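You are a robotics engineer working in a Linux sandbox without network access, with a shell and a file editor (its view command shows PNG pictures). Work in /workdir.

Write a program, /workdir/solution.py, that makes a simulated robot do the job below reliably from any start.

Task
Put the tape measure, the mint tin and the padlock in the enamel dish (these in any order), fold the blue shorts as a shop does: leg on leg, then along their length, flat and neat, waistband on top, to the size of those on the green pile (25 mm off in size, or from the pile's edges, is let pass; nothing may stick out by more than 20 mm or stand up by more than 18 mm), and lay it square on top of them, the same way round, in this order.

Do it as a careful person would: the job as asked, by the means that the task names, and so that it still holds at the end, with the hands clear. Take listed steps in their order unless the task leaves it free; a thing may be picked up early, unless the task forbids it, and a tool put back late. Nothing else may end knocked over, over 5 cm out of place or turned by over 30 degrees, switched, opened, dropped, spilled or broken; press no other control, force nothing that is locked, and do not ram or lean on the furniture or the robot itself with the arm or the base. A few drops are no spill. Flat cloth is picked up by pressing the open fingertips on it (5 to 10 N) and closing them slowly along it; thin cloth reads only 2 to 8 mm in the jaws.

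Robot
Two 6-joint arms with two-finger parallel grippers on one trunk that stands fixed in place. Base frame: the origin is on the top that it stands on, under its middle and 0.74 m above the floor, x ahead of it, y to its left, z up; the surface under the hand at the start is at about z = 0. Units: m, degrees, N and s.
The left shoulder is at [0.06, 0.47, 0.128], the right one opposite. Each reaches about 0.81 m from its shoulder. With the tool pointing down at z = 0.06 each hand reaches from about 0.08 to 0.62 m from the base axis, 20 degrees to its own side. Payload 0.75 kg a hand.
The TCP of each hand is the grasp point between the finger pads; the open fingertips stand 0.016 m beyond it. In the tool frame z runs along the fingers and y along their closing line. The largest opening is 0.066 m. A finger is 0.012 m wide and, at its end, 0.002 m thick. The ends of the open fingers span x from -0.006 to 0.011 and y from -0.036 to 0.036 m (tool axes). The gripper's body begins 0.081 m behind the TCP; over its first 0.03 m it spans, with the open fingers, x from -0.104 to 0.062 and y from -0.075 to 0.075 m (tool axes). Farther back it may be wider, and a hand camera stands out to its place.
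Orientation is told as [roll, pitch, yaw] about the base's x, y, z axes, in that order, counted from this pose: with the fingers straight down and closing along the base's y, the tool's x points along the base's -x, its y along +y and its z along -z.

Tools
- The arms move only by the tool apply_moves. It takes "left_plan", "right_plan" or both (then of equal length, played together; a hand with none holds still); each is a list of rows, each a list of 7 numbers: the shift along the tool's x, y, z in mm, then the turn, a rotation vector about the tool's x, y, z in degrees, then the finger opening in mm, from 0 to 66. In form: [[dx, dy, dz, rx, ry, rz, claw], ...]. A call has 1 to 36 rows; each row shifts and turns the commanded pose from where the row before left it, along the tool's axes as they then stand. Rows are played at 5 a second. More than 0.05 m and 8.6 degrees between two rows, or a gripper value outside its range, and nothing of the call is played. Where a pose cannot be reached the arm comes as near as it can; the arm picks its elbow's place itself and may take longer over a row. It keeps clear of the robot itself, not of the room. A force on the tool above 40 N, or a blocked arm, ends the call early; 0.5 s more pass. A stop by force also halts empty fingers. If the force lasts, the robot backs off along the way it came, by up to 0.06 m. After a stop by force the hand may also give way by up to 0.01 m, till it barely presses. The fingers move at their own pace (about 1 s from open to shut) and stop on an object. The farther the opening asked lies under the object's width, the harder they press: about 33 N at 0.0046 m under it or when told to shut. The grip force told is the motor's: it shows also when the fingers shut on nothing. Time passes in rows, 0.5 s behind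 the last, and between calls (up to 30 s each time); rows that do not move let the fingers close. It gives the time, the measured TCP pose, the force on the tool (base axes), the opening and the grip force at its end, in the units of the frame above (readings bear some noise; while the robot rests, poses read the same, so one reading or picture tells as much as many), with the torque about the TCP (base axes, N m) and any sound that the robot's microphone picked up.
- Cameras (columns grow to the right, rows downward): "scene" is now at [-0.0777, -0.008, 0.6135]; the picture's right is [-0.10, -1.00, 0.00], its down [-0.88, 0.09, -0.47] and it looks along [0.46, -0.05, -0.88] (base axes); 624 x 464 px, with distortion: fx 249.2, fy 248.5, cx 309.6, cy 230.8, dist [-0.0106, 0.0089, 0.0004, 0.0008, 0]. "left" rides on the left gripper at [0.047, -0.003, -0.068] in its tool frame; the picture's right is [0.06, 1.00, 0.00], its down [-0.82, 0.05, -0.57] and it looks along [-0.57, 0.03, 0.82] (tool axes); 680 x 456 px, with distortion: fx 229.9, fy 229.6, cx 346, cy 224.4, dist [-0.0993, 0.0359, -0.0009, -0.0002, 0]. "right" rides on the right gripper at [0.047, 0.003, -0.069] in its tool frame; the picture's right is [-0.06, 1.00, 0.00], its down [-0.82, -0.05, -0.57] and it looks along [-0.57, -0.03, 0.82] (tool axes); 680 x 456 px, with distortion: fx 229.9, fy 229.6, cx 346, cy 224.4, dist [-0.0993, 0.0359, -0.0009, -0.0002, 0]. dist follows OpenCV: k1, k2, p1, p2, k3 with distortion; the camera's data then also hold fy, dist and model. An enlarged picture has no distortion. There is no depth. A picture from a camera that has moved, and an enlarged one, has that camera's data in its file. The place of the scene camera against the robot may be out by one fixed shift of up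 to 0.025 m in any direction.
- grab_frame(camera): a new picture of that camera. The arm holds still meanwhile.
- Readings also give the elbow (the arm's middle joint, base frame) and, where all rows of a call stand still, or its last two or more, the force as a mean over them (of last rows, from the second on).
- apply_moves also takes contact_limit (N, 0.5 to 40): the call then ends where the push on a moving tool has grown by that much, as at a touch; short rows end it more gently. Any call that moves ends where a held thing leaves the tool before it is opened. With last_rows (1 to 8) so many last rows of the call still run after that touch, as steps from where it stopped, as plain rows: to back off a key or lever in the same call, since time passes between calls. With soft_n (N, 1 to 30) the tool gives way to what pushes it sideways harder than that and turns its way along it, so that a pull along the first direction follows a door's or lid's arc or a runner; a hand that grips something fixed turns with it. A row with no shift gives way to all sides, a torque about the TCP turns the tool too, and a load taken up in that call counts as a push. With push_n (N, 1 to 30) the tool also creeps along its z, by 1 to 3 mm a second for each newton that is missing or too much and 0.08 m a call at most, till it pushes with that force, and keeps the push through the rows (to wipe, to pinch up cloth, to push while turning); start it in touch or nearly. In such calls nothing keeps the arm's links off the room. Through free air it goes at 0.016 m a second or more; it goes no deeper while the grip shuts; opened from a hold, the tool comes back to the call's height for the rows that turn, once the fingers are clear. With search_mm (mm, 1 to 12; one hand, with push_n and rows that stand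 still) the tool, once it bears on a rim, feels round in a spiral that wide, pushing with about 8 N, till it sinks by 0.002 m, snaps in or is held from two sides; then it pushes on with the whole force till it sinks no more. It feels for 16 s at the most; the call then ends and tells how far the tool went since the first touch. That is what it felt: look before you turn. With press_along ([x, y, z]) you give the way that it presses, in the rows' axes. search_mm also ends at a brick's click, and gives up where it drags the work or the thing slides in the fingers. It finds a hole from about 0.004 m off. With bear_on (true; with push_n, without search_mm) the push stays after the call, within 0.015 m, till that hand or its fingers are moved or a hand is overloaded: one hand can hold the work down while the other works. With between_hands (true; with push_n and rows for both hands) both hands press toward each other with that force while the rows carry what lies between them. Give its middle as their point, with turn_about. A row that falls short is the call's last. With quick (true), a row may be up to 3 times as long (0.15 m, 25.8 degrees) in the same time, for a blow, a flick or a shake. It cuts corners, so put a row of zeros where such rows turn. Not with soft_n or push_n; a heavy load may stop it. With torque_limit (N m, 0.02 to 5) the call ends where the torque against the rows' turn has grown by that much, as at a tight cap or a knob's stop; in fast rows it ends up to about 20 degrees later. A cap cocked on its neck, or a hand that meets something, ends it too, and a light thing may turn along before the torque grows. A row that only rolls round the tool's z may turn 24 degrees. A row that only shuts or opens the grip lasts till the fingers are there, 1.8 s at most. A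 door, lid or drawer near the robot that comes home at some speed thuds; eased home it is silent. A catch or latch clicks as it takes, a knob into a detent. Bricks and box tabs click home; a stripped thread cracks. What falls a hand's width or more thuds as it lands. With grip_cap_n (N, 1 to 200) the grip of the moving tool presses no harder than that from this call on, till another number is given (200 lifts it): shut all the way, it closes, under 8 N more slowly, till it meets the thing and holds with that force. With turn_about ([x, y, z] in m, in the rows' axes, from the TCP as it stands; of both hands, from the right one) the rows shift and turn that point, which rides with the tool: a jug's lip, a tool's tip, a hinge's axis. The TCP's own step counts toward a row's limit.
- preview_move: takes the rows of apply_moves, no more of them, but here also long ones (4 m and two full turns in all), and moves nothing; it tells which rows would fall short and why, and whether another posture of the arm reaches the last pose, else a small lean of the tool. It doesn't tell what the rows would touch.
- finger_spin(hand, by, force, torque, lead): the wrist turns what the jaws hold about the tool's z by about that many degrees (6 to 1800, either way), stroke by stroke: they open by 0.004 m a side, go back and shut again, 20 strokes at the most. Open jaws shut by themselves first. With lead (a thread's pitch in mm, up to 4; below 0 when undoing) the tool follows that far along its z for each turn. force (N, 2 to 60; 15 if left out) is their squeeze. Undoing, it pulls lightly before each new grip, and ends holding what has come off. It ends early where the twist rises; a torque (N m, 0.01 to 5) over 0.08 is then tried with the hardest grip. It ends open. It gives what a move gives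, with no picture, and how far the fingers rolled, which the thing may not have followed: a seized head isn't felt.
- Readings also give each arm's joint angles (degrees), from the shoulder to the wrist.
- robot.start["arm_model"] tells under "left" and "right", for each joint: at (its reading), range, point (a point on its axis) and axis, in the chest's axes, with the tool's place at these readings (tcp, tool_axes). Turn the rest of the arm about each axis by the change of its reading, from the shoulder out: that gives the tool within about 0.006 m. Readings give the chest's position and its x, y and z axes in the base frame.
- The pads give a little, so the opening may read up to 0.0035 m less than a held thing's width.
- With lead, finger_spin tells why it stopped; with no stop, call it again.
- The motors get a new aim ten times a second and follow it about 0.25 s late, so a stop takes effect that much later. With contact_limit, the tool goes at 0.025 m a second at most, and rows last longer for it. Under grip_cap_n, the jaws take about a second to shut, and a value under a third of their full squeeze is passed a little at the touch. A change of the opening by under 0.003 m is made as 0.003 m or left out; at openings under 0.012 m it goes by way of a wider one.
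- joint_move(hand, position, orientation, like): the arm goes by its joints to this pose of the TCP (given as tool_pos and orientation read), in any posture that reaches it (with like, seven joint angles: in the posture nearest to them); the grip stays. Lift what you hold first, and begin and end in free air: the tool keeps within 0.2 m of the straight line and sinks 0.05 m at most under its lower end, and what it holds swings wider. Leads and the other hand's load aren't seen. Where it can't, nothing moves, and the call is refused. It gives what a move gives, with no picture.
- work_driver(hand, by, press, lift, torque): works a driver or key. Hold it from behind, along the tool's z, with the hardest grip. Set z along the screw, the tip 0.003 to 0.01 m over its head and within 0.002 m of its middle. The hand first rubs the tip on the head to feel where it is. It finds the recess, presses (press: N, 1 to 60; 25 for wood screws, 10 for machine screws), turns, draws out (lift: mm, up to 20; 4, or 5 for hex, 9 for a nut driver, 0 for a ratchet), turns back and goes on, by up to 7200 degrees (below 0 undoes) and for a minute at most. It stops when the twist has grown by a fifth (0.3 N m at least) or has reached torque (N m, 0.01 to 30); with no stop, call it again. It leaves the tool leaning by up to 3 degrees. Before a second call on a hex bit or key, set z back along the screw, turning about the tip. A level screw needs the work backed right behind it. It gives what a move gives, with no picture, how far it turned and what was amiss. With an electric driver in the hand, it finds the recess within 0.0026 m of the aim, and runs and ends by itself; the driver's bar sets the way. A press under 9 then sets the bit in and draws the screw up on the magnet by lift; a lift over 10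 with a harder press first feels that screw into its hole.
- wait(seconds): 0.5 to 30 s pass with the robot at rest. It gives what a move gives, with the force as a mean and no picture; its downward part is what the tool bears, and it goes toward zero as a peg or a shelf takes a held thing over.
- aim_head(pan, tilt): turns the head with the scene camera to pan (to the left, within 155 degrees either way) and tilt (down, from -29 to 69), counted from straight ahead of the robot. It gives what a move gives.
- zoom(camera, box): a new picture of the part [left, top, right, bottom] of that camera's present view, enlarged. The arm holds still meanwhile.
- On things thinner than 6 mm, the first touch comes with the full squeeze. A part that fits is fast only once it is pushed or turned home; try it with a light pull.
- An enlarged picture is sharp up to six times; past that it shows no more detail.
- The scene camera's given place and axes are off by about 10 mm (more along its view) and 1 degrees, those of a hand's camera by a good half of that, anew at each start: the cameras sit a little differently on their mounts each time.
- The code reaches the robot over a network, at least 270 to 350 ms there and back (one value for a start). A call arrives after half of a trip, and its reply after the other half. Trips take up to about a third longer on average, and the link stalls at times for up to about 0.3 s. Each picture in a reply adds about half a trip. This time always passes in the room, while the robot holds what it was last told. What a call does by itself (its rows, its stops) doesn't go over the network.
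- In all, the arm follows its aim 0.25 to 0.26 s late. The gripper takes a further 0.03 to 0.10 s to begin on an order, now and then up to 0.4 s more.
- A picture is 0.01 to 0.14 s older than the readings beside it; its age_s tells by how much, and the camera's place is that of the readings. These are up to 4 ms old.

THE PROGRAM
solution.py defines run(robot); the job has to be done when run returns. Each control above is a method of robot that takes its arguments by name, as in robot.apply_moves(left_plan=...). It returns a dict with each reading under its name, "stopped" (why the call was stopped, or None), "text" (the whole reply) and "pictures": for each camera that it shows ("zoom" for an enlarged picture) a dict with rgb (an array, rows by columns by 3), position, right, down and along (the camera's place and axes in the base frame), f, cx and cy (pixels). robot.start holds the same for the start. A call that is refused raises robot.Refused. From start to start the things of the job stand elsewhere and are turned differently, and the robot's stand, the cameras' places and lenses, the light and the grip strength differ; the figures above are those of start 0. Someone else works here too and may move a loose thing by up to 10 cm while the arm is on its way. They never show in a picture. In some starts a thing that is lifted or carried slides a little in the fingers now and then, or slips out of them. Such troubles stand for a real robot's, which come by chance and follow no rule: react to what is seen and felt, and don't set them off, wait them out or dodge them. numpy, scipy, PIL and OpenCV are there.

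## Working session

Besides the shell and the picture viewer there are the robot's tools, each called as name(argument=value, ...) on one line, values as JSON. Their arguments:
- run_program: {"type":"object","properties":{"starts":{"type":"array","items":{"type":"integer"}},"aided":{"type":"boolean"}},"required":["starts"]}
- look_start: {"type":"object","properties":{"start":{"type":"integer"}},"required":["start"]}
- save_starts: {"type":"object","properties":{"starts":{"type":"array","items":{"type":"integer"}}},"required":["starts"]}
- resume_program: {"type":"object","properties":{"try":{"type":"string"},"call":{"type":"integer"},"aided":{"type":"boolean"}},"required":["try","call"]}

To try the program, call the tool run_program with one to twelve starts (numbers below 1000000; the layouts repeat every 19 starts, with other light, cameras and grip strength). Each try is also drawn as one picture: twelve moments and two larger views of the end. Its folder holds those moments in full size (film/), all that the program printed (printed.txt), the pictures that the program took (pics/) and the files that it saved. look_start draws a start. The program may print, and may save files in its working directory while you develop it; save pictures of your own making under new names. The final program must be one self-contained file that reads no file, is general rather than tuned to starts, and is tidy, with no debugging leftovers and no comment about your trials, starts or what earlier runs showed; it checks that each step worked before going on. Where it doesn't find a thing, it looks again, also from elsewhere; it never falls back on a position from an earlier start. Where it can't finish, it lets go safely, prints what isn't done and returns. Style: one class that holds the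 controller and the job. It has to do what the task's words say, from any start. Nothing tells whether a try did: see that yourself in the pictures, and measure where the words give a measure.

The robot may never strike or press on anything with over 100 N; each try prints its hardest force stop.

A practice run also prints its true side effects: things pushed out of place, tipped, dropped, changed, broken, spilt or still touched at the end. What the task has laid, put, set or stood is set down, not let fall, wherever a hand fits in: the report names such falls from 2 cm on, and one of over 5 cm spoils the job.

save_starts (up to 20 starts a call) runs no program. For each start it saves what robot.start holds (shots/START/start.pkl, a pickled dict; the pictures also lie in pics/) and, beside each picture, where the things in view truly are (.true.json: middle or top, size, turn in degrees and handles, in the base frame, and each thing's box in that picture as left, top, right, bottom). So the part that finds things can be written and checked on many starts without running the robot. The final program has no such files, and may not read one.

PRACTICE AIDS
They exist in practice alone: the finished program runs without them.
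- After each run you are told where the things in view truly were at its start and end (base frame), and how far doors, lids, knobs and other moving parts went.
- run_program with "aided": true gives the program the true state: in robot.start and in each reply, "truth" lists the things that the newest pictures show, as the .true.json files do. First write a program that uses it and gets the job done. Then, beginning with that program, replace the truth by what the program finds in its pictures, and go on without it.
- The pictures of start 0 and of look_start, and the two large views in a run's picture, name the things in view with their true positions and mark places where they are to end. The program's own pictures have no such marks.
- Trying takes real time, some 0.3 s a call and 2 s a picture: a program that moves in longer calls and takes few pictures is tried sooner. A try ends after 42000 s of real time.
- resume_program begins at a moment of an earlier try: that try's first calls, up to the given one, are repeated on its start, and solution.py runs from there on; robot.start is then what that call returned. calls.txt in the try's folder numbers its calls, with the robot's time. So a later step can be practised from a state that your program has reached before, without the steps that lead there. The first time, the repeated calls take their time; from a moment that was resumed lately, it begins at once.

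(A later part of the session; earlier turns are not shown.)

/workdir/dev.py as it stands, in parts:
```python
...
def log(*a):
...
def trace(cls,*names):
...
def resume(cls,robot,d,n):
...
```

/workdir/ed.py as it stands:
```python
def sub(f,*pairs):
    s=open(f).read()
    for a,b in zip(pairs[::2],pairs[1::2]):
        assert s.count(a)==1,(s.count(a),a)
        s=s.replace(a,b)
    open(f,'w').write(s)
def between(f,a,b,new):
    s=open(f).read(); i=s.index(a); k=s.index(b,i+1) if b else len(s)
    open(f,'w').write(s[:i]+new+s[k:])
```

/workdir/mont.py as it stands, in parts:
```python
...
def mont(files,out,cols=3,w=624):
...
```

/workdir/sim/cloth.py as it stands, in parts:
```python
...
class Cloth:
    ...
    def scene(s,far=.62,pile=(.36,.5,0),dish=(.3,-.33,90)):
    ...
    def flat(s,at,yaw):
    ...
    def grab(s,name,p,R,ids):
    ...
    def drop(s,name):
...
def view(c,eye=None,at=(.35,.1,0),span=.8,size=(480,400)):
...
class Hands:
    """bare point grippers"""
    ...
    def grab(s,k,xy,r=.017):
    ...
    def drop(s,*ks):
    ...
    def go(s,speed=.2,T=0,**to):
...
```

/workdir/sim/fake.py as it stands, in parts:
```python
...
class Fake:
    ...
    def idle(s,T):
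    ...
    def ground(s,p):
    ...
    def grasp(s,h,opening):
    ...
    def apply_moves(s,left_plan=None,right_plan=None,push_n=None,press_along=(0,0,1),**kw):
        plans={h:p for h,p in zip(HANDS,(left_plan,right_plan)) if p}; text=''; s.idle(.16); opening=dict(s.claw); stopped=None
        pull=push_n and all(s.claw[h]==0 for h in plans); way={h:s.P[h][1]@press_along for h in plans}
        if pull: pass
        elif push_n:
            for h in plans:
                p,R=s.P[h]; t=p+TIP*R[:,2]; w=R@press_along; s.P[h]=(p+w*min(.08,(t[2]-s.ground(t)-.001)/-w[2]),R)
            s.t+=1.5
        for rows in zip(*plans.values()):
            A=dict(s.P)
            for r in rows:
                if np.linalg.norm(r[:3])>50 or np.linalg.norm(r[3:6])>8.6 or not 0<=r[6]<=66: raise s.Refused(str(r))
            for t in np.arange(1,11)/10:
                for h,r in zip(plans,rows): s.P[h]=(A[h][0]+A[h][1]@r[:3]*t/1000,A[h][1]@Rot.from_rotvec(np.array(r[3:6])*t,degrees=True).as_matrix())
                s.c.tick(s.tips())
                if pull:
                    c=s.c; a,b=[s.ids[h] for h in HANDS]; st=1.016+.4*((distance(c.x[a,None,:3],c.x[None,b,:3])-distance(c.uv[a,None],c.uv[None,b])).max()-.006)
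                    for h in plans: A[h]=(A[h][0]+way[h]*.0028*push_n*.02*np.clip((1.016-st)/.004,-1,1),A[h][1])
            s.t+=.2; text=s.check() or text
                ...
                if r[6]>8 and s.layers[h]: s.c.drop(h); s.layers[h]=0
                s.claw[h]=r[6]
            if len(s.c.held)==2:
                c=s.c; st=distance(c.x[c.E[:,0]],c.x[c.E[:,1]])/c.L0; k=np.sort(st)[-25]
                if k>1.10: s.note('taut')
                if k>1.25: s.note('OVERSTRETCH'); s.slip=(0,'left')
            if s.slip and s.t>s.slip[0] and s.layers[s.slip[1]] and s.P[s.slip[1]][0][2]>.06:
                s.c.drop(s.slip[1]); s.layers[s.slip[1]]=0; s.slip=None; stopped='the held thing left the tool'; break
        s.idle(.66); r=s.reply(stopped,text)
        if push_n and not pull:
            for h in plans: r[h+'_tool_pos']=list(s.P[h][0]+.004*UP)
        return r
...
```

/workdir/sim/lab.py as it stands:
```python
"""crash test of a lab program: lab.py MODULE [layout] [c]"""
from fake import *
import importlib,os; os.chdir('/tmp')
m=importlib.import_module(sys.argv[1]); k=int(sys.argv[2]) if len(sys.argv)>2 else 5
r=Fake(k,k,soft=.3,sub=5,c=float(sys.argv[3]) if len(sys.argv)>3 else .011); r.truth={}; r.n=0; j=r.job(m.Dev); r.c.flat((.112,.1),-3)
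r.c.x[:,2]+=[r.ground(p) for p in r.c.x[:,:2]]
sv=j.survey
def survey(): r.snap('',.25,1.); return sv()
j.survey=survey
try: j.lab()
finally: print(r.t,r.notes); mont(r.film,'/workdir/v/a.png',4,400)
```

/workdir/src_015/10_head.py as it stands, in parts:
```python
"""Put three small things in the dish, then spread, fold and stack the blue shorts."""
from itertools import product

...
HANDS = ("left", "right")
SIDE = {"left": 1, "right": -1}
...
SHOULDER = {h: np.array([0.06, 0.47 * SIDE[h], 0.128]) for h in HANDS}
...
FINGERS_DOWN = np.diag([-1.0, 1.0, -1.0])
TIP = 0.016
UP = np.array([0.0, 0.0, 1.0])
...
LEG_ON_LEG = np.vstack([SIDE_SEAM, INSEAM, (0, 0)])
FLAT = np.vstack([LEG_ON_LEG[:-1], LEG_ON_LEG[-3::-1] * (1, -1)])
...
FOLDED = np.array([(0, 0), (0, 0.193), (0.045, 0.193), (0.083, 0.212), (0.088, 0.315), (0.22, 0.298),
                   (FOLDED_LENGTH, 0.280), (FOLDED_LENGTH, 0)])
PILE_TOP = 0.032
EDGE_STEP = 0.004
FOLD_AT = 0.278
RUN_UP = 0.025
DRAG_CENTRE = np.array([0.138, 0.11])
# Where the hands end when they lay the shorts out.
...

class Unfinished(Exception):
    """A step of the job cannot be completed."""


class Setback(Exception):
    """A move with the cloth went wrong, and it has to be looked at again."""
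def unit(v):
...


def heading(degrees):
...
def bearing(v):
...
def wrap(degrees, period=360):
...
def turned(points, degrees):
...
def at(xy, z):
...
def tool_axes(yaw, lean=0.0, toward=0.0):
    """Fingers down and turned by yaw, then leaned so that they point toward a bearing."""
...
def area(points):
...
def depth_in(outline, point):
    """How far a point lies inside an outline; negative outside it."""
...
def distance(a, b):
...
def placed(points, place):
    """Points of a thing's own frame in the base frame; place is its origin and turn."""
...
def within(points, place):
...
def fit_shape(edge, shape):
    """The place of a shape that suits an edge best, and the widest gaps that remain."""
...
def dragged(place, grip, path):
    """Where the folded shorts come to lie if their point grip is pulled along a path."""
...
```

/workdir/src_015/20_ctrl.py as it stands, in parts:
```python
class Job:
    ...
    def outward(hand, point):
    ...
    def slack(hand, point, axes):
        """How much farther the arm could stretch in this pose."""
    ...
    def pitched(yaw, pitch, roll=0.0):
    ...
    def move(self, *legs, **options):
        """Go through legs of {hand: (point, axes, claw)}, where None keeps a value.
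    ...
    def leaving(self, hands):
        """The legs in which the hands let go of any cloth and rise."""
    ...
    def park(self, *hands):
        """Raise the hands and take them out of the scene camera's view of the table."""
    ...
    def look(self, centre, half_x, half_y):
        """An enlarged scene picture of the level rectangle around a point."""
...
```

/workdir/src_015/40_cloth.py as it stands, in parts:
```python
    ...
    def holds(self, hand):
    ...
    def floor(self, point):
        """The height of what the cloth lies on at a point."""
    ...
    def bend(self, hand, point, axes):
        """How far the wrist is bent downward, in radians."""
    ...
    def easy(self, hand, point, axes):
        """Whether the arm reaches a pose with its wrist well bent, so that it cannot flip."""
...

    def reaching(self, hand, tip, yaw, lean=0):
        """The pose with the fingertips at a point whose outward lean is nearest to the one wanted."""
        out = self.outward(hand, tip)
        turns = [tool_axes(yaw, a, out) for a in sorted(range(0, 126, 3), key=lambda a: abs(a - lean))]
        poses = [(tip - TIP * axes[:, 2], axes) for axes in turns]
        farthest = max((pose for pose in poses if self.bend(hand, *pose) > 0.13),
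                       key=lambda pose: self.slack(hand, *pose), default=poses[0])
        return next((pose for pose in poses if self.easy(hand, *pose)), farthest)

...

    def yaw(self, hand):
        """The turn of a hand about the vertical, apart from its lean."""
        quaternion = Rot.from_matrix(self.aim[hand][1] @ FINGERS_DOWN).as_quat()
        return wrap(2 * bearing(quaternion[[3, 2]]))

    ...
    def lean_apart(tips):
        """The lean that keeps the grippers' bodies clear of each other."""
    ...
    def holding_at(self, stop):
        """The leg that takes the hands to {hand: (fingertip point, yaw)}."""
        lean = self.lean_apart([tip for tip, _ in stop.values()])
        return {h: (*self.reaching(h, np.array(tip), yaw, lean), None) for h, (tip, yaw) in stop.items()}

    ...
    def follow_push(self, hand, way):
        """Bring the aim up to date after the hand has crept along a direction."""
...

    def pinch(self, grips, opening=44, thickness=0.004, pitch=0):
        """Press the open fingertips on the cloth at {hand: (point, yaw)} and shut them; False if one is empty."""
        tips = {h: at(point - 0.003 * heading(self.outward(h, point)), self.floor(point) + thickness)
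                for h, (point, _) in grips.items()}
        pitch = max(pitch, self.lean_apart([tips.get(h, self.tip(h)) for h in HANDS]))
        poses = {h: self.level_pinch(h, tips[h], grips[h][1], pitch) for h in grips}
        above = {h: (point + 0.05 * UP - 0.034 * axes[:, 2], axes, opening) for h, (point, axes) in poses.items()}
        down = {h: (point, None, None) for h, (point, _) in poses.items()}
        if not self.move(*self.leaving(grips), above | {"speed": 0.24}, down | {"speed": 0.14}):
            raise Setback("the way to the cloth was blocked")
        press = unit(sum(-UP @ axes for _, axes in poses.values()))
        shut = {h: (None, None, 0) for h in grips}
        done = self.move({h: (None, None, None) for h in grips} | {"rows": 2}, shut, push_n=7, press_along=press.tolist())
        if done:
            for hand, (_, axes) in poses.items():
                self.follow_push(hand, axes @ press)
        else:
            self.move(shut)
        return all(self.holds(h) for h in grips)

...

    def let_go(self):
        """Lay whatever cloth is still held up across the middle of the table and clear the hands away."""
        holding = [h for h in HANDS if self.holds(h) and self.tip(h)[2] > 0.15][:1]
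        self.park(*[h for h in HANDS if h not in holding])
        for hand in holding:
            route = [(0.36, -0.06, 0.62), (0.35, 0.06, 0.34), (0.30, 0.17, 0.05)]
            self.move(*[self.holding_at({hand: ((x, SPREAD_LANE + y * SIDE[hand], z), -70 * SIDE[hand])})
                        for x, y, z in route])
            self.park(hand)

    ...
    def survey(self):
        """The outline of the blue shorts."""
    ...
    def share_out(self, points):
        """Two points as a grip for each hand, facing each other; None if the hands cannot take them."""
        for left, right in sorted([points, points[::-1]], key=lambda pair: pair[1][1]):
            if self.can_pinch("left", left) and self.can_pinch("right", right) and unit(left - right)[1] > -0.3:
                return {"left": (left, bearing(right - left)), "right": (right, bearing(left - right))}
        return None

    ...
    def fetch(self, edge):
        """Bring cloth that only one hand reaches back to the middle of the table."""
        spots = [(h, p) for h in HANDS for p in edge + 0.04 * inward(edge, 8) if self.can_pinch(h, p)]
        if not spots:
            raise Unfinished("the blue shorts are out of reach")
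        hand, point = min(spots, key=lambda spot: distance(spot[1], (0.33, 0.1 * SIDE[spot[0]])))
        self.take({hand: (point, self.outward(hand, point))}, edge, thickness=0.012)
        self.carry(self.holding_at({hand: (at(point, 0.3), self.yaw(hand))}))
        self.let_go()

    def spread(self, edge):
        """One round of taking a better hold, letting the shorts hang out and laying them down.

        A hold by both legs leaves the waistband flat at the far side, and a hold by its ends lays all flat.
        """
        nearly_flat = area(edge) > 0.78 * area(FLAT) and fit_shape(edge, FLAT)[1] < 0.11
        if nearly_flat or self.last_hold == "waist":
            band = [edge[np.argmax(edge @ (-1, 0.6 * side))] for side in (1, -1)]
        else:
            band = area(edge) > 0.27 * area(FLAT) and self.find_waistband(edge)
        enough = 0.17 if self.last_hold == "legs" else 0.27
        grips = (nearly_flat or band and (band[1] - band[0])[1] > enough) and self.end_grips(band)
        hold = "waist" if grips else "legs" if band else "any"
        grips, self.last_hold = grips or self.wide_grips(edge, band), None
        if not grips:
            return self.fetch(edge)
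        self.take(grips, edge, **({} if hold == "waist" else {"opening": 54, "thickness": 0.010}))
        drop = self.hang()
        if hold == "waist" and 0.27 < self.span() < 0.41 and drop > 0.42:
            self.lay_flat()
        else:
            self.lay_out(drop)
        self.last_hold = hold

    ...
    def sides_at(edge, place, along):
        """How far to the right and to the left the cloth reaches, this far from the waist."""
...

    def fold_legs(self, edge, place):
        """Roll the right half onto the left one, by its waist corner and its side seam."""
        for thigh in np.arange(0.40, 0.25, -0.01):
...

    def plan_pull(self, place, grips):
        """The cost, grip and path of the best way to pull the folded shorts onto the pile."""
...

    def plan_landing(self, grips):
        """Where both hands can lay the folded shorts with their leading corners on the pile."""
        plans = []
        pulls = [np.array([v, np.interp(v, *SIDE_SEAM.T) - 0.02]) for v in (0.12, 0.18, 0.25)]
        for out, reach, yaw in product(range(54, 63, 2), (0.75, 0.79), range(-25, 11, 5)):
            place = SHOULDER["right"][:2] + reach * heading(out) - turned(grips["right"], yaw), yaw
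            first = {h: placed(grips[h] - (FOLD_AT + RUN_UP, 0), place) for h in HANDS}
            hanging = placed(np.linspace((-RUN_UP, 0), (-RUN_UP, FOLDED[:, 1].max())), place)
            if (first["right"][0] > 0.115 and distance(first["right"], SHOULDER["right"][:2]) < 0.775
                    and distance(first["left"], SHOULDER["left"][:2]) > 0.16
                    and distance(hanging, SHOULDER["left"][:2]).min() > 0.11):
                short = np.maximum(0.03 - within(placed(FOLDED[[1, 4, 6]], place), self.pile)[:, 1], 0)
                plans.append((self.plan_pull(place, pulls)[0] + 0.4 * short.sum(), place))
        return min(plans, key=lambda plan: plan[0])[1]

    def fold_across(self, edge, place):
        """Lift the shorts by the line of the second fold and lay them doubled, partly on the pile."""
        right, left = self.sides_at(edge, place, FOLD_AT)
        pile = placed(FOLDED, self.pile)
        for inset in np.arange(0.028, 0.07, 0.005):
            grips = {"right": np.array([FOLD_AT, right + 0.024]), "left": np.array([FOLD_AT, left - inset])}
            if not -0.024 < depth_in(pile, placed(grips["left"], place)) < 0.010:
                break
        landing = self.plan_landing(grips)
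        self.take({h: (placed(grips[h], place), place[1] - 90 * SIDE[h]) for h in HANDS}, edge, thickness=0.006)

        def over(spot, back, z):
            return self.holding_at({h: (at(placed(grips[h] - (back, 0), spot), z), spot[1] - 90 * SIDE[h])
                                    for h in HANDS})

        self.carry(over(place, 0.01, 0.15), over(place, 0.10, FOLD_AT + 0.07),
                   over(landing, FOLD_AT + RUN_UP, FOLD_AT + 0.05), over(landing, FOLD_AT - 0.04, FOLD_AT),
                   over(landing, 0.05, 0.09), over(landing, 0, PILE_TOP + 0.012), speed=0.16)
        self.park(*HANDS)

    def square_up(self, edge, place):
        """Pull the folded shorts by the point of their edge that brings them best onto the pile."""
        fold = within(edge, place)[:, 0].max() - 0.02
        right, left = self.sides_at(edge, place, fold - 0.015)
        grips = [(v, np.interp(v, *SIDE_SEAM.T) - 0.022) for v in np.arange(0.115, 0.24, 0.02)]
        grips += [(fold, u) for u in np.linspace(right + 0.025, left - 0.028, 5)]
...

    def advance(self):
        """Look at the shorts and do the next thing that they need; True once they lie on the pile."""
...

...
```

```bash
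cd /workdir && export OMP_NUM_THREADS=1 OPENBLAS_NUM_THREADS=1 && python - <<'E'
from ed import *
f='src/40_cloth.py'
between(f,"    def reaching(","    def yaw(",'''    def reaching(self, hand, tip, axes, lean=0):
        """The pose with the fingertips at a point, leaned outward from these axes as nearly as wanted."""
        out = self.outward(hand, tip)
        turns = [tool_axes(0, a, out) @ FINGERS_DOWN @ axes for a in sorted(range(0, 126, 3), key=lambda a: abs(a - lean))]
        poses = [(tip - TIP * turn[:, 2], turn) for turn in turns]
        farthest = max((pose for pose in poses if self.bend(hand, *pose) > 0.13),
                       key=lambda pose: self.slack(hand, *pose), default=poses[0])
        return next((pose for pose in poses if self.easy(hand, *pose)), farthest)

    def level_pinch(self, hand, tip, yaw, pitch=0, roll=0):
        """The pose nearest to this yaw and pitch that puts both fingertips down about a point."""
        out = self.outward(hand, tip)
        for turn in out + np.linspace(1, 0, 16) * np.clip(wrap(yaw - out), -135, 135):
            for slant in sorted(range(0, 49, 3), key=lambda a: abs(a - pitch)):
                axes = self.pitched(turn, slant, roll * (1 - slant / 48))
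                if self.easy(hand, tip - TIP * axes[:, 2], axes):
                    return tip - TIP * axes[:, 2], axes
        return self.reaching(hand, tip, tool_axes(out), 48)

''')
sub(f,"self.reaching(h, np.array(tip), yaw, lean)","self.reaching(h, np.array(tip), tool_axes(yaw), lean)")
between(f,"    def pinch(","    def let_go(",'''    def edge_grip(self, hand, point, deep, yaw=None):
        """A grip with one finger on each side of an edge; deep is the bearing into the cloth."""
        near = self.outward(hand, point) if yaw is None else yaw
        yaw = near + wrap(deep + 90 - near, 180)
        return Grip(point + (BITE - CLOSING_SHIFT) * heading(deep), yaw, np.sign(wrap(deep - yaw)))

    def pinch(self, grips, opening=38, thickness=0.004, pitch=0):
        """Press the open fingertips on the cloth at {hand: grip} and shut them; False if one is empty."""
        poses = {}
        for hand, (point, yaw, side) in grips.items():
            tip = at(point - 0.002 * heading(self.outward(hand, point)), self.floor(point) + thickness)
            poses[hand] = self.level_pinch(hand, tip, yaw, pitch, -7 * side)
        above = {h: (point + 0.05 * UP - 0.034 * axes[:, 2], axes, opening) for h, (point, axes) in poses.items()}
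        down = {h: (point, None, None) for h, (point, _) in poses.items()}
        if not self.move(*self.leaving(grips), above | {"speed": 0.24}, down | {"speed": 0.14}):
            raise Setback("the way to the cloth was blocked")
        press = unit(sum(-UP @ axes for _, axes in poses.values()))
        together = all(-UP @ axes @ press > 0.96 for _, axes in poses.values())
        for hands in [list(grips)] if together else [[h] for h in grips]:
            press = unit(sum(-UP @ poses[h][1] for h in hands))
            shut = {h: (poses[h][0] + CLOSING_SHIFT * grips[h].side * at(poses[h][1][:, 1], 0), None, 0) for h in hands}
            if self.move({h: (None, None, None) for h in hands} | {"rows": 2},
                         shut | {"rows": 3 if grips[hands[0]].side else 1}, push_n=7, press_along=press.tolist()):
                for hand in hands:
                    self.follow_push(hand, poses[hand][1] @ press)
            else:
                self.move({h: (None, None, 0) for h in hands})
        return all(self.holds(h) for h in grips)

    def take(self, grips, edge, opening=38, **how):
        """Pinch the cloth; a hand that comes up empty tries again, farther inside the outline."""
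        for wider in (0, 6, 12):
            if self.pinch(grips, opening + wider, **how):
                return
            steps = 0.008 * heading(np.arange(0, 360, 15)).T
            grips = {h: grip._replace(point=max(grip.point + steps, key=lambda p: depth_in(edge, p)))
                     for h, grip in grips.items() if not self.holds(h)}
        raise Setback("the fingers came up empty")

    def release(self, ways):
        """Open the fingers and draw them off the cloth's edge along {hand: bearing}."""
        away = {h: (self.aim[h][0] + at(0.025 * heading(way), 0.010), None, None) for h, way in ways.items()}
        self.move({h: (None, None, 22) for h in ways}, away | {"speed": 0.07})
        self.park(*ways)

''')
sub(f,'''{"left": (left, bearing(right - left)), "right": (right, bearing(left - right))}''','''{"left": Grip(left, bearing(right - left)), "right": Grip(right, bearing(left - right))}''',
"self.take({hand: (point, self.outward(hand, point))}, edge, thickness=0.012)","self.take({hand: Grip(point, self.outward(hand, point))}, edge, opening=50, thickness=0.012)",
'''self.take(grips, edge, **({} if hold == "waist" else {"opening": 54, "thickness": 0.010}))''','''self.take(grips, edge, pitch=self.lean_apart([grip.point for grip in grips.values()]),
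                  **({"opening": 44} if hold == "waist" else {"opening": 54, "thickness": 0.010}))''')
between(f,"    def fold_legs(","    def plan_pull(",'''    def side_points(self, edge, place, along):
        """The points of the right and the left edge, this far from the waist."""
        return placed([(along, across) for across in self.sides_at(edge, place, along)], place)

    def slide(self, hand, point, shift):
        """Press the fingertips on the cloth and draw it along the table."""
        start, axes = self.level_pinch(hand, at(point, 0.004), self.outward(hand, point))
        if not self.move(*self.leaving([hand]), {hand: (start + 0.06 * UP, axes, 20), "speed": 0.24},
                         {hand: (start, None, None), "speed": 0.14}):
            raise Setback("the way to the cloth was blocked")
        end = self.level_pinch(hand, at(point + shift, 0.004), self.outward(hand, point), np.degrees(np.arccos(-axes[2, 2])))
        if self.move({hand: (None, None, None), "rows": 2}, {hand: (*end, None), "speed": 0.1},
                     push_n=4, press_along=(-UP @ axes).tolist()):
            self.follow_push(hand, -UP)
        self.park(hand)

    def fold_legs(self, edge, place):
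        """Turn the right half over onto the left one, by its waist corner and its side seam."""
        ways = {"right": self.side_points(edge, place, 0.022), "left": self.side_points(edge, place, THIGH)}
        lacking = distance(ways["left"][0], SHOULDER["left"][:2]) - 0.705
        if lacking > 0.015:
            self.slide("left", placed((THIGH, -0.15), place), 1.15 * lacking * heading(place[1] + 105))
            moved = self.survey()
            seam = moved[within(moved, place)[:, 1] < -0.08]
            gaps = abs(distance(seam, ways["right"][0]) - distance(ways["left"][0], ways["right"][0]) + 0.4 * lacking)
            ways["left"][0] = min(seam[gaps < gaps.min() + 0.004], key=lambda p: p[1])
        grips = {"right": self.edge_grip("right", ways["right"][0], place[1] + 90, 180),
                 "left": self.edge_grip("left", ways["left"][0], place[1] + 80)}
        self.take(grips, edge)
        starts = {h: (self.tip(h), self.aim[h][1]) for h in HANDS}
        goals = {h: ways[h][1] - BITE * heading(place[1] + 90) for h in HANDS}
        ends = {"right": tool_axes(grips["right"].yaw), "left": tool_axes(place[1] + 10, 35, place[1] - 80)}
        legs = []
        for angle in np.linspace(0, np.pi, 7)[1:]:
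            share, leg = (1 - np.cos(angle)) / 2, {}
            for hand, (start, axes) in starts.items():
                goal = at(goals[hand], self.floor(goals[hand]) + 0.014)
                tip = start + share * (goal - start) + 0.19 * distance(start, goal) * np.sin(angle) * UP
                turn = Rot.from_matrix(ends[hand] @ axes.T).as_rotvec()
                leg[hand] = (*self.reaching(hand, tip, Rot.from_rotvec(share * turn).as_matrix() @ axes), None)
            legs.append(leg)
        self.carry(*legs, speed=0.17)
        self.release({h: place[1] + 90 for h in HANDS})

''')
between(f,"    def plan_landing(","    def advance(",'''    def plan_landing(self, grips):
        """Where both hands can lay the folded shorts with their leading corners on the pile."""
        plans = []
        for out, reach, yaw in product(range(54, 63), (0.76, 0.79), range(-25, 11, 3)):
            place = SHOULDER["right"][:2] + reach * heading(out) - turned(grips["right"], yaw), yaw
            first = {h: placed(grips[h] - (FOLD_AT + RUN_UP, 0), place) for h in HANDS}
            hanging = placed(np.linspace((-RUN_UP, 0), (-RUN_UP, FOLDED[:, 1].max())), place)
            if (first["right"][0] > 0.115 and distance(first["right"], SHOULDER["right"][:2]) < 0.78
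                    and distance(first["left"], SHOULDER["left"][:2]) > 0.16
                    and distance(hanging, SHOULDER["left"][:2]).min() > 0.11):
                short = np.maximum(0.03 - within(placed(FOLDED[[1, 4, 6]], place), self.pile)[:, 1], 0)
                plans.append((self.plan_pull(place, PULLS)[0] + 0.4 * short.sum(), place))
        return min(plans, key=lambda plan: plan[0])[1]

    def fold_across(self, edge, place):
        """Lift the shorts by the line of the second fold and lay them doubled, partly on the pile."""
        right, left = self.sides_at(edge, place, FOLD_AT)
        grips = {"right": np.array([FOLD_AT, BITE]), "left": np.array([FOLD_AT, left - right - BITE - 0.004])}
        landing = self.plan_landing(grips)
        ends = placed([(FOLD_AT, left - 0.004), (FOLD_AT, right)], place)
        self.take({h: self.edge_grip(h, end, place[1] - 90 * SIDE[h], 0) for h, end in zip(HANDS, ends)},
                  edge, opening=44, thickness=0.005)

        def over(spot, back, z):
            return {h: (*self.reaching(h, at(placed(grips[h] - (back, 0), spot), z),
                                       tool_axes(spot[1], 25, spot[1] - 90 * SIDE[h])), None) for h in HANDS}

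        self.carry(over(place, 0.01, 0.15), over(place, 0.10, FOLD_AT + 0.07), speed=0.18)
        self.carry(over(landing, FOLD_AT + RUN_UP, FOLD_AT + 0.05), over(landing, FOLD_AT - 0.04, FOLD_AT),
                   over(landing, 0.05, 0.09), over(landing, 0, PILE_TOP + 0.014), speed=0.16)
        self.release({h: landing[1] + 90 * SIDE[h] for h in HANDS})

    def square_up(self, edge, place):
        """Pull the folded shorts onto the pile by the side seams of the legs, which lie undermost."""
        _, grip, path = self.plan_pull(place, PULLS)
        rim = self.side_points(edge, place, grip[0])[1]
        self.take({"left": self.edge_grip("left", rim, place[1] - 97)}, edge, opening=44, thickness=0.005)
        legs = []
        for count, point in enumerate([placed(grip, place)] + path):
            yaw = dragged(place, grip, path[:count])[1] - 7
            legs.append({"left": (*self.reaching("left", at(point, PILE_TOP + 0.014), tool_axes(yaw, 20, yaw - 90)), None)})
        self.carry(*legs, speed=0.08)
        self.release({"left": self.pile[1] + 90})

''')
sub('src/10_head.py',"from itertools import product","from collections import namedtuple\nfrom itertools import product","FOLD_AT = 0.278","FOLD_AT, THIGH = 0.270, 0.42\n# How much of an edge the fingers take, and how far the hand follows while they close.\nBITE, CLOSING_SHIFT = 0.020, 0.013",
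"DRAG_CENTRE = ","PULLS = np.array([(0.12, 0.290), (0.17, 0.283), (0.22, 0.274)])\nDRAG_CENTRE = ",
"\n\nclass Unfinished","\n# Where to pinch, the hand's turn, and the side of its closing line on which the cloth lies (0 for both).\nGrip = namedtuple(\"Grip\", \"point yaw side\", defaults=[0])\n\n\nclass Unfinished")
E
sh build.sh; cat > lab2.py <<'E'
import sys; sys.path.insert(0,'/workdir')
from dev import *
class Dev(Job):
    def carry(s,*a,**k):
        try: super().carry(*a,**k)
        finally:
            hs=[h for h in HANDS if h in a[0]]; m=np.mean([s.tip(h) for h in hs],0); s.look(m-(0,0,m[2]/2),.25,.28)
    def lab(s):
        for shape,action in((FLAT,s.fold_legs),(LEG_ON_LEG,s.fold_across),(FOLDED,s.square_up),(FOLDED,None)):
            edge=s.survey(); place,m=fit_shape(edge,shape); log('== fit',place,m,area(edge)/area(shape))
            if m>.07: return
            if action: action(edge,place)
        log('err',distance(placed(FOLDED,place),placed(FOLDED,s.pile)).max())
trace(Dev,'plan_landing')
def run(robot):
    try: resume(Dev,robot,'015_start62',102).lab()
    except Exception: log(traceback.format_exc()); print(traceback.format_exc()[-300:])
E
cd sim; time python lab.py lab2 5 .011; cat /tmp/log.txt
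```

```text
1.38 []
== fit (array([ 0.2325, -0.1388]), 38.44835100756086) 0.2068117554354545 0.6143764437982857
real	0m3.067s
user	0m2.955s
sys	0m0.108s
```

View /workdir/v/a.png

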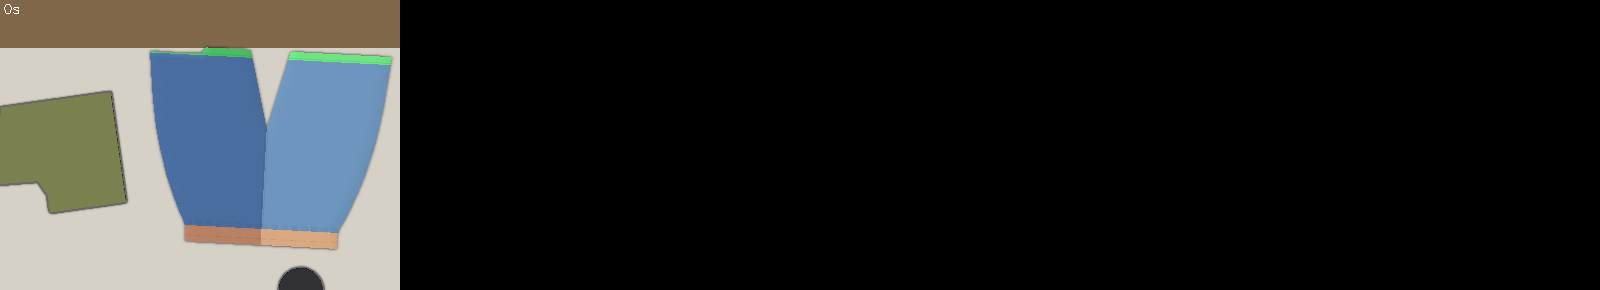

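```bash
cd /workdir && export OMP_NUM_THREADS=1 OPENBLAS_NUM_THREADS=1 && python - <<'E'
from ed import *
sub('sim/lab.py',"[r.ground(p) for","[max(0,r.ground(p)) for")
sub('sim/fake.py',"            s.t+=1.5\n","            s.t+=1.5\n        sliding=[h for h in plans if push_n and not pull and plans[h][-1][6]>8]\n        for h in sliding: s.grasp(h,20); s.layers[h]=0\n",
"        s.idle(.66); r=","        for h in sliding: s.c.drop(h)\n        s.idle(.66); r=")
E
cd sim; time python lab.py lab2 5 .011; cat /tmp/log.txt
```

```text
93.92000000000016 ['25 right near post', '29 right near post', '31 taut']
== fit (array([0.11 , 0.094]), -2.106361930199619) 0.008163445274288425 0.9808517298554901
== fit (array([0.1111, 0.1603]), -10.145681915009204) 0.04265870702398249 0.8274187640631846
  > plan_landing [] (array([0.1899, 0.2694]), -16)
== fit (array([0.2745, 0.275 ]), -34.92557166002281) 0.06822226444905545 1.138351665756269
== fit (array([0.2454, 0.534 ]), -0.754032187137784) 0.1364691750114151 1.4702670836137197
real	0m53.934s
user	0m53.503s
sys	0m0.261s
```

View /workdir/v/a.png

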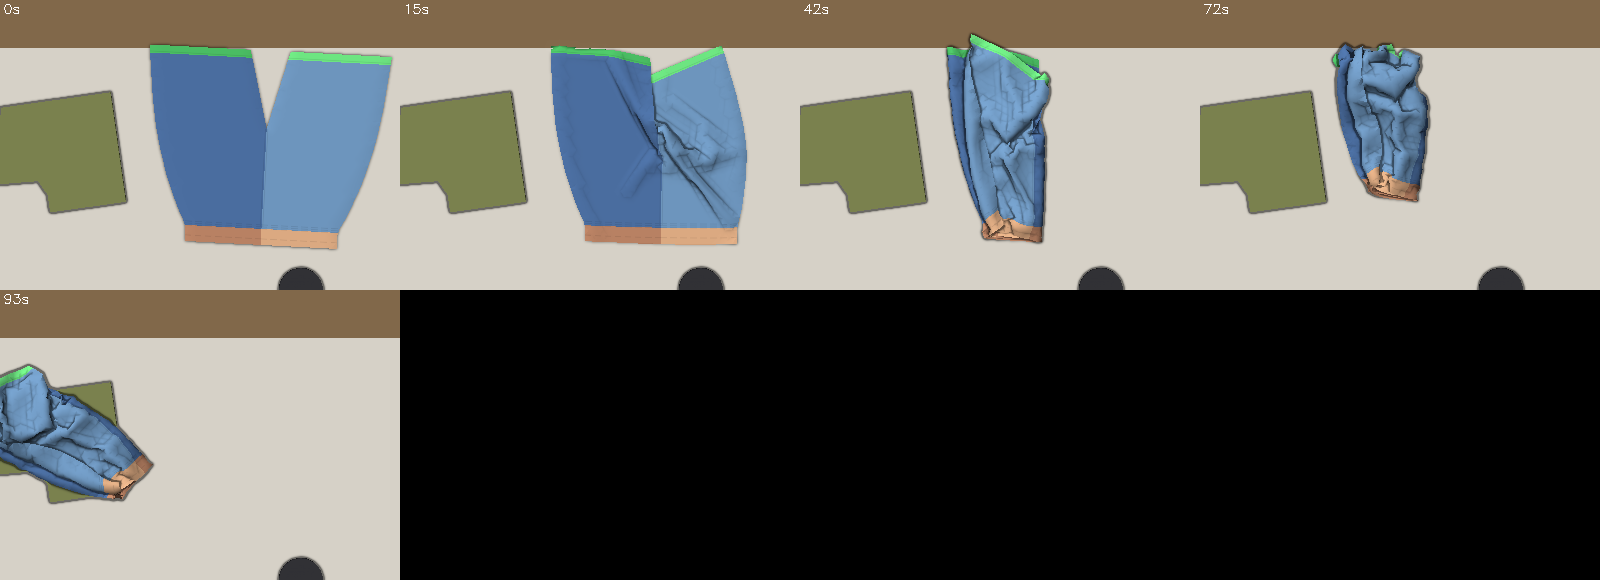

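```bash
cd /workdir/sim && export OMP_NUM_THREADS=1 OPENBLAS_NUM_THREADS=1 && cat > g2.py <<'E'
from fake import *
from multiprocessing import Pool
def run(a):
    cc,v,hh,bow,skew=a; c=Cloth(soft=.3,sub=5,c=cc); c.scene(.9,(5,5,0),(5,-5,0)); c.flat((.115,.1),0); H=Hands(c)
    u=side(v)-.006
    A={'r':np.array([.135,.1-.184]),'l':np.array([.115+v,.1-u])}; B={'r':np.array([.135,.1+.17]),'l':np.array([.115+v,.1+u-.012])}
    for k in A: H.grab(k,A[k],.011)
    for t in np.linspace(0,np.pi,9)[1:]:
        sh=(1-np.cos(t))/2
        H.go(.17,**{k:np.r_[at(A[k]+sh*(B[k]-A[k])+(bow*np.sin(t),0),.012+hh*distance(A[k],B[k])*np.sin(t)*(1+skew*np.cos(t))),0,0,-50*sh] for k in A})
    H.drop(); H.go(T=1)
    im=view(c,at=(.37,.23,0),span=.5,size=(260,310)); cv2.putText(im,str(a),(3,13),0,.42,(0,0,200)); return im
R=Pool(2).map(run,[(cc,.29,h,b,s) for cc in(.009,.011) for h,b,s in[(.06,0,0),(.12,0,0),(.19,0,0),(.3,0,0),(.45,0,0),(.2,0,.8),(.2,0,-.8),(.06,.06,0),(.12,.06,0),(.19,.06,0),(.3,.06,0),(.12,.11,0),(.19,.11,0),(.12,-.04,0)]],1)
mont(R,'/workdir/v/a.png',7,260)
E
time python g2.py
```

```text
real	1m35.350s
user	3m6.237s
sys	0m0.439s
```

View /workdir/v/a.png

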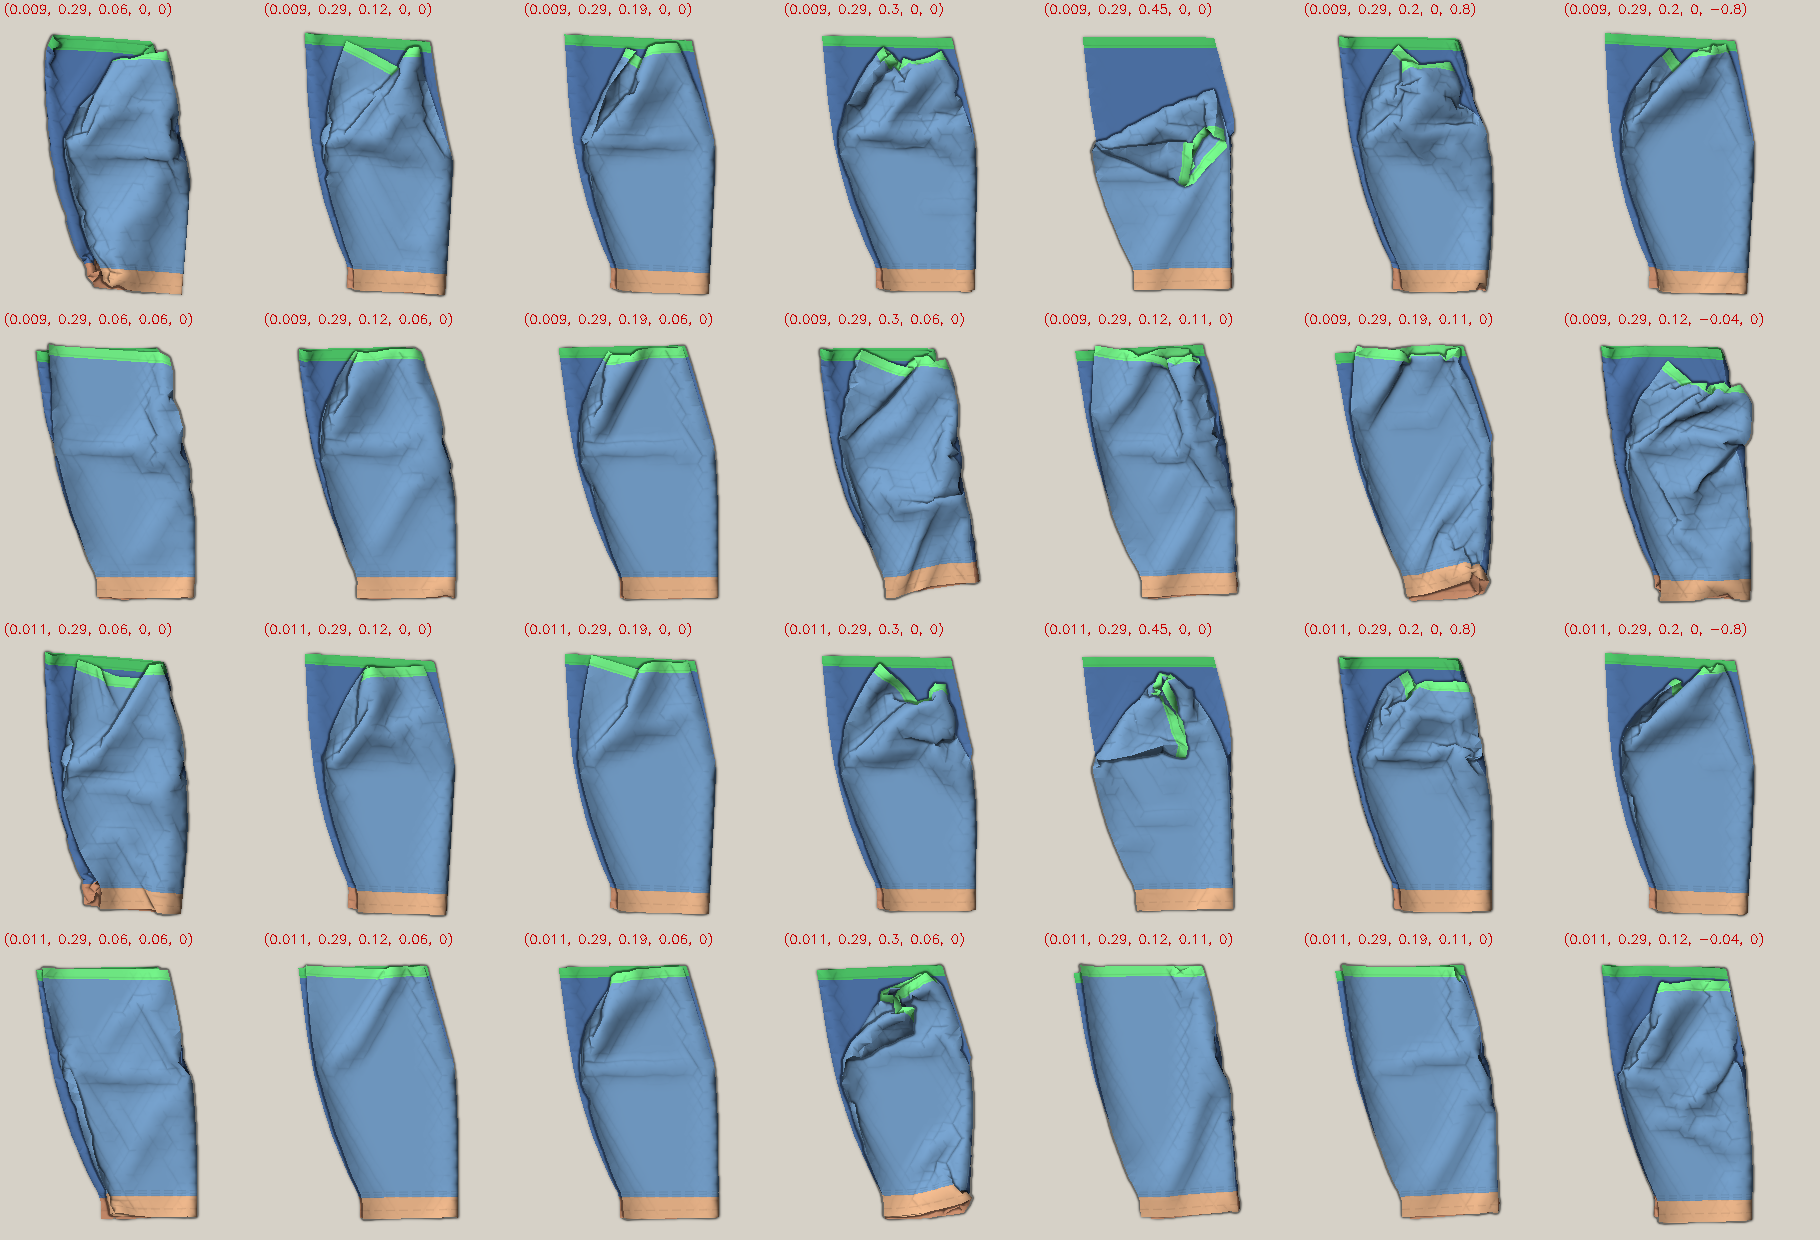

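```bash
cd /workdir && export OMP_NUM_THREADS=1 OPENBLAS_NUM_THREADS=1 && python - <<'E'
from ed import *
f='src/40_cloth.py'
between(f,"    def slide(","    def plan_pull(",'''    def fold_legs(self, edge, place):
        """Turn the right half over onto the left one, in a low arc that bows toward the hems."""
        for thigh in np.arange(0.42, 0.24, -0.01):
            seams = self.side_points(edge, place, thigh)
            if distance(seams[0], SHOULDER["left"][:2]) < 0.742:
                break
        own = within(edge, place)
        corners = placed([own[np.argmax(own @ (-1, 0.6 * side))] + (0.012, 0) for side in (-1, 1)], place)
        grips = {"left": self.edge_grip("left", seams[0], place[1] + 50),
                 "right": self.edge_grip("right", corners[0], place[1] + 60, 0)}
        self.take(grips, edge)
        starts = {h: (self.tip(h), self.aim[h][1]) for h in HANDS}
        ends = {"left": (seams[1] + BITE * heading(place[1] - 55), tool_axes(place[1] + 35, 30, place[1] - 55)),
                "right": (corners[1] + BITE * heading(place[1] - 55), tool_axes(place[1] + 30))}
        legs = []
        for angle in np.linspace(0, np.pi, 7)[1:]:
            share, leg = (1 - np.cos(angle)) / 2, {}
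            for hand in HANDS:
                (start, axes), (goal, last_axes) = starts[hand], ends[hand]
                goal = at(goal, self.floor(goal) + 0.014)
                bow = at(0.10 * heading(place[1]), 0.01 + 0.12 * distance(start, goal))
                turn = Rot.from_rotvec(share * Rot.from_matrix(last_axes @ axes.T).as_rotvec()).as_matrix()
                leg[hand] = (*self.reaching(hand, start + share * (goal - start) + np.sin(angle) * bow, turn @ axes), None)
            legs.append(leg)
        self.carry(*legs, speed=0.17)
        self.release({h: place[1] + 100 for h in HANDS})

''')
sub('src/10_head.py',"FOLD_AT, THIGH = 0.270, 0.42","FOLD_AT = 0.270")
E
sh build.sh; cd sim; time python lab.py lab2 5 .012; cat /tmp/log.txt; cd ..; cp lab2.py solution.py
```

```text
84.58000000000015 []
== fit (array([0.1101, 0.094 ]), -2.105196930871438) 0.008107551600506632 0.9810580699444849
== fit (array([0.111 , 0.1117]), -2.6287006101017893) 0.028737169870556984 0.8994303722051021
  > plan_landing [] (array([0.1899, 0.2694]), -16)
== fit (array([0.2664, 0.2815]), -33.69836890256175) 0.06566508003041982 1.2039140871342005
== fit (array([0.2218, 0.4136]), 1.1958905035756364) 0.09712930061527919 1.3617627010002182
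real	1m2.717s
user	1m2.491s
sys	0m0.208s
```

View /workdir/v/a.png

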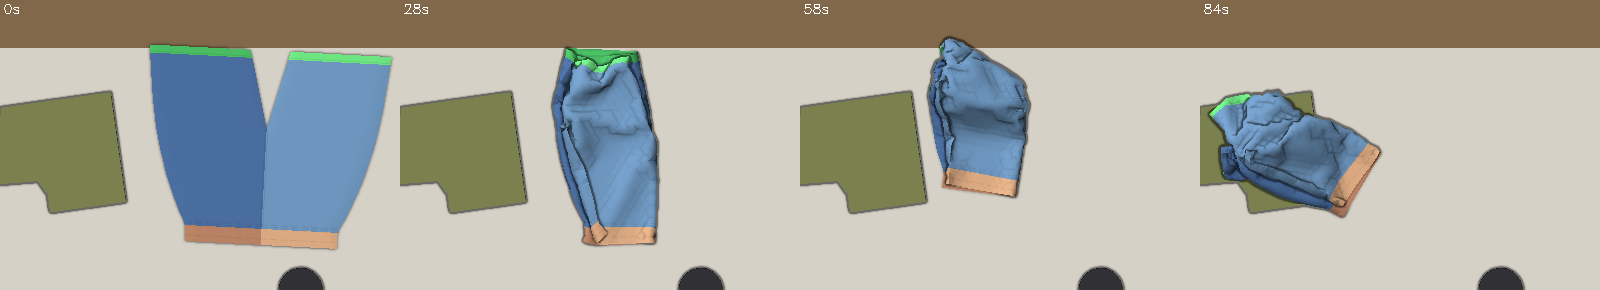

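resume_program(try="015_start62", call=102, aided=true)

```text
start 62: the program ran to its end; ended at 272 s after 38 calls; force stops 0; side effects: none; picture: runs/017_start62/film.png
truly, at the start (base frame, m): tape measure middle [0.393, -0.428, 0.01], turned -7.0 degrees; pocket dish top [0.26, -0.31, 0.004], turned 90.0 degrees; mint tin middle [0.418, -0.257, 0.009], turned 69.0 degrees; padlock middle [0.484, -0.143, 0.008], turned 164.0 degrees; blue shorts middle [0.337, 0.089, 0.029], its own corners (two of the hem, then the upper outer ends) [[0.417, 0.039, 0.008], [0.41, 0.156, 0.001], [0.26, 0.098, 0.002], [0.379, -0.001, 0.005]], the middle of its top edge [0.273, -0.007, 0.002], 20% lying open; folded green shorts middle [0.335, 0.604, 0.024], turned 98.0 degrees; folded green shorts middle [0.34, 0.613, 0.008], turned 95.0 degrees; enamel dish middle [0.26, -0.31, 0.013], turned 90.0 degrees
truly, at the end (base frame, m): tape measure middle [0.229, -0.283, 0.014], turned 90.0 degrees; pocket dish top [0.26, -0.31, 0.004], turned 90.0 degrees; mint tin middle [0.302, -0.308, 0.013], turned 87.0 degrees; padlock middle [0.232, -0.334, 0.012], turned 87.0 degrees; blue shorts middle [0.364, 0.438, 0.029], its own corners (two of the hem, then the upper outer ends) [[0.356, 0.475, 0.033], [0.294, 0.711, 0.036], [0.202, 0.424, 0.008], [0.245, 0.435, 0.06]], the middle of its top edge [0.266, 0.277, 0.013], 33% lying open; folded green shorts middle [0.336, 0.598, 0.024], turned 95.0 degrees; folded green shorts middle [0.341, 0.608, 0.008], turned 93.0 degrees; enamel dish middle [0.26, -0.31, 0.013], turned 90.0 degrees
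```

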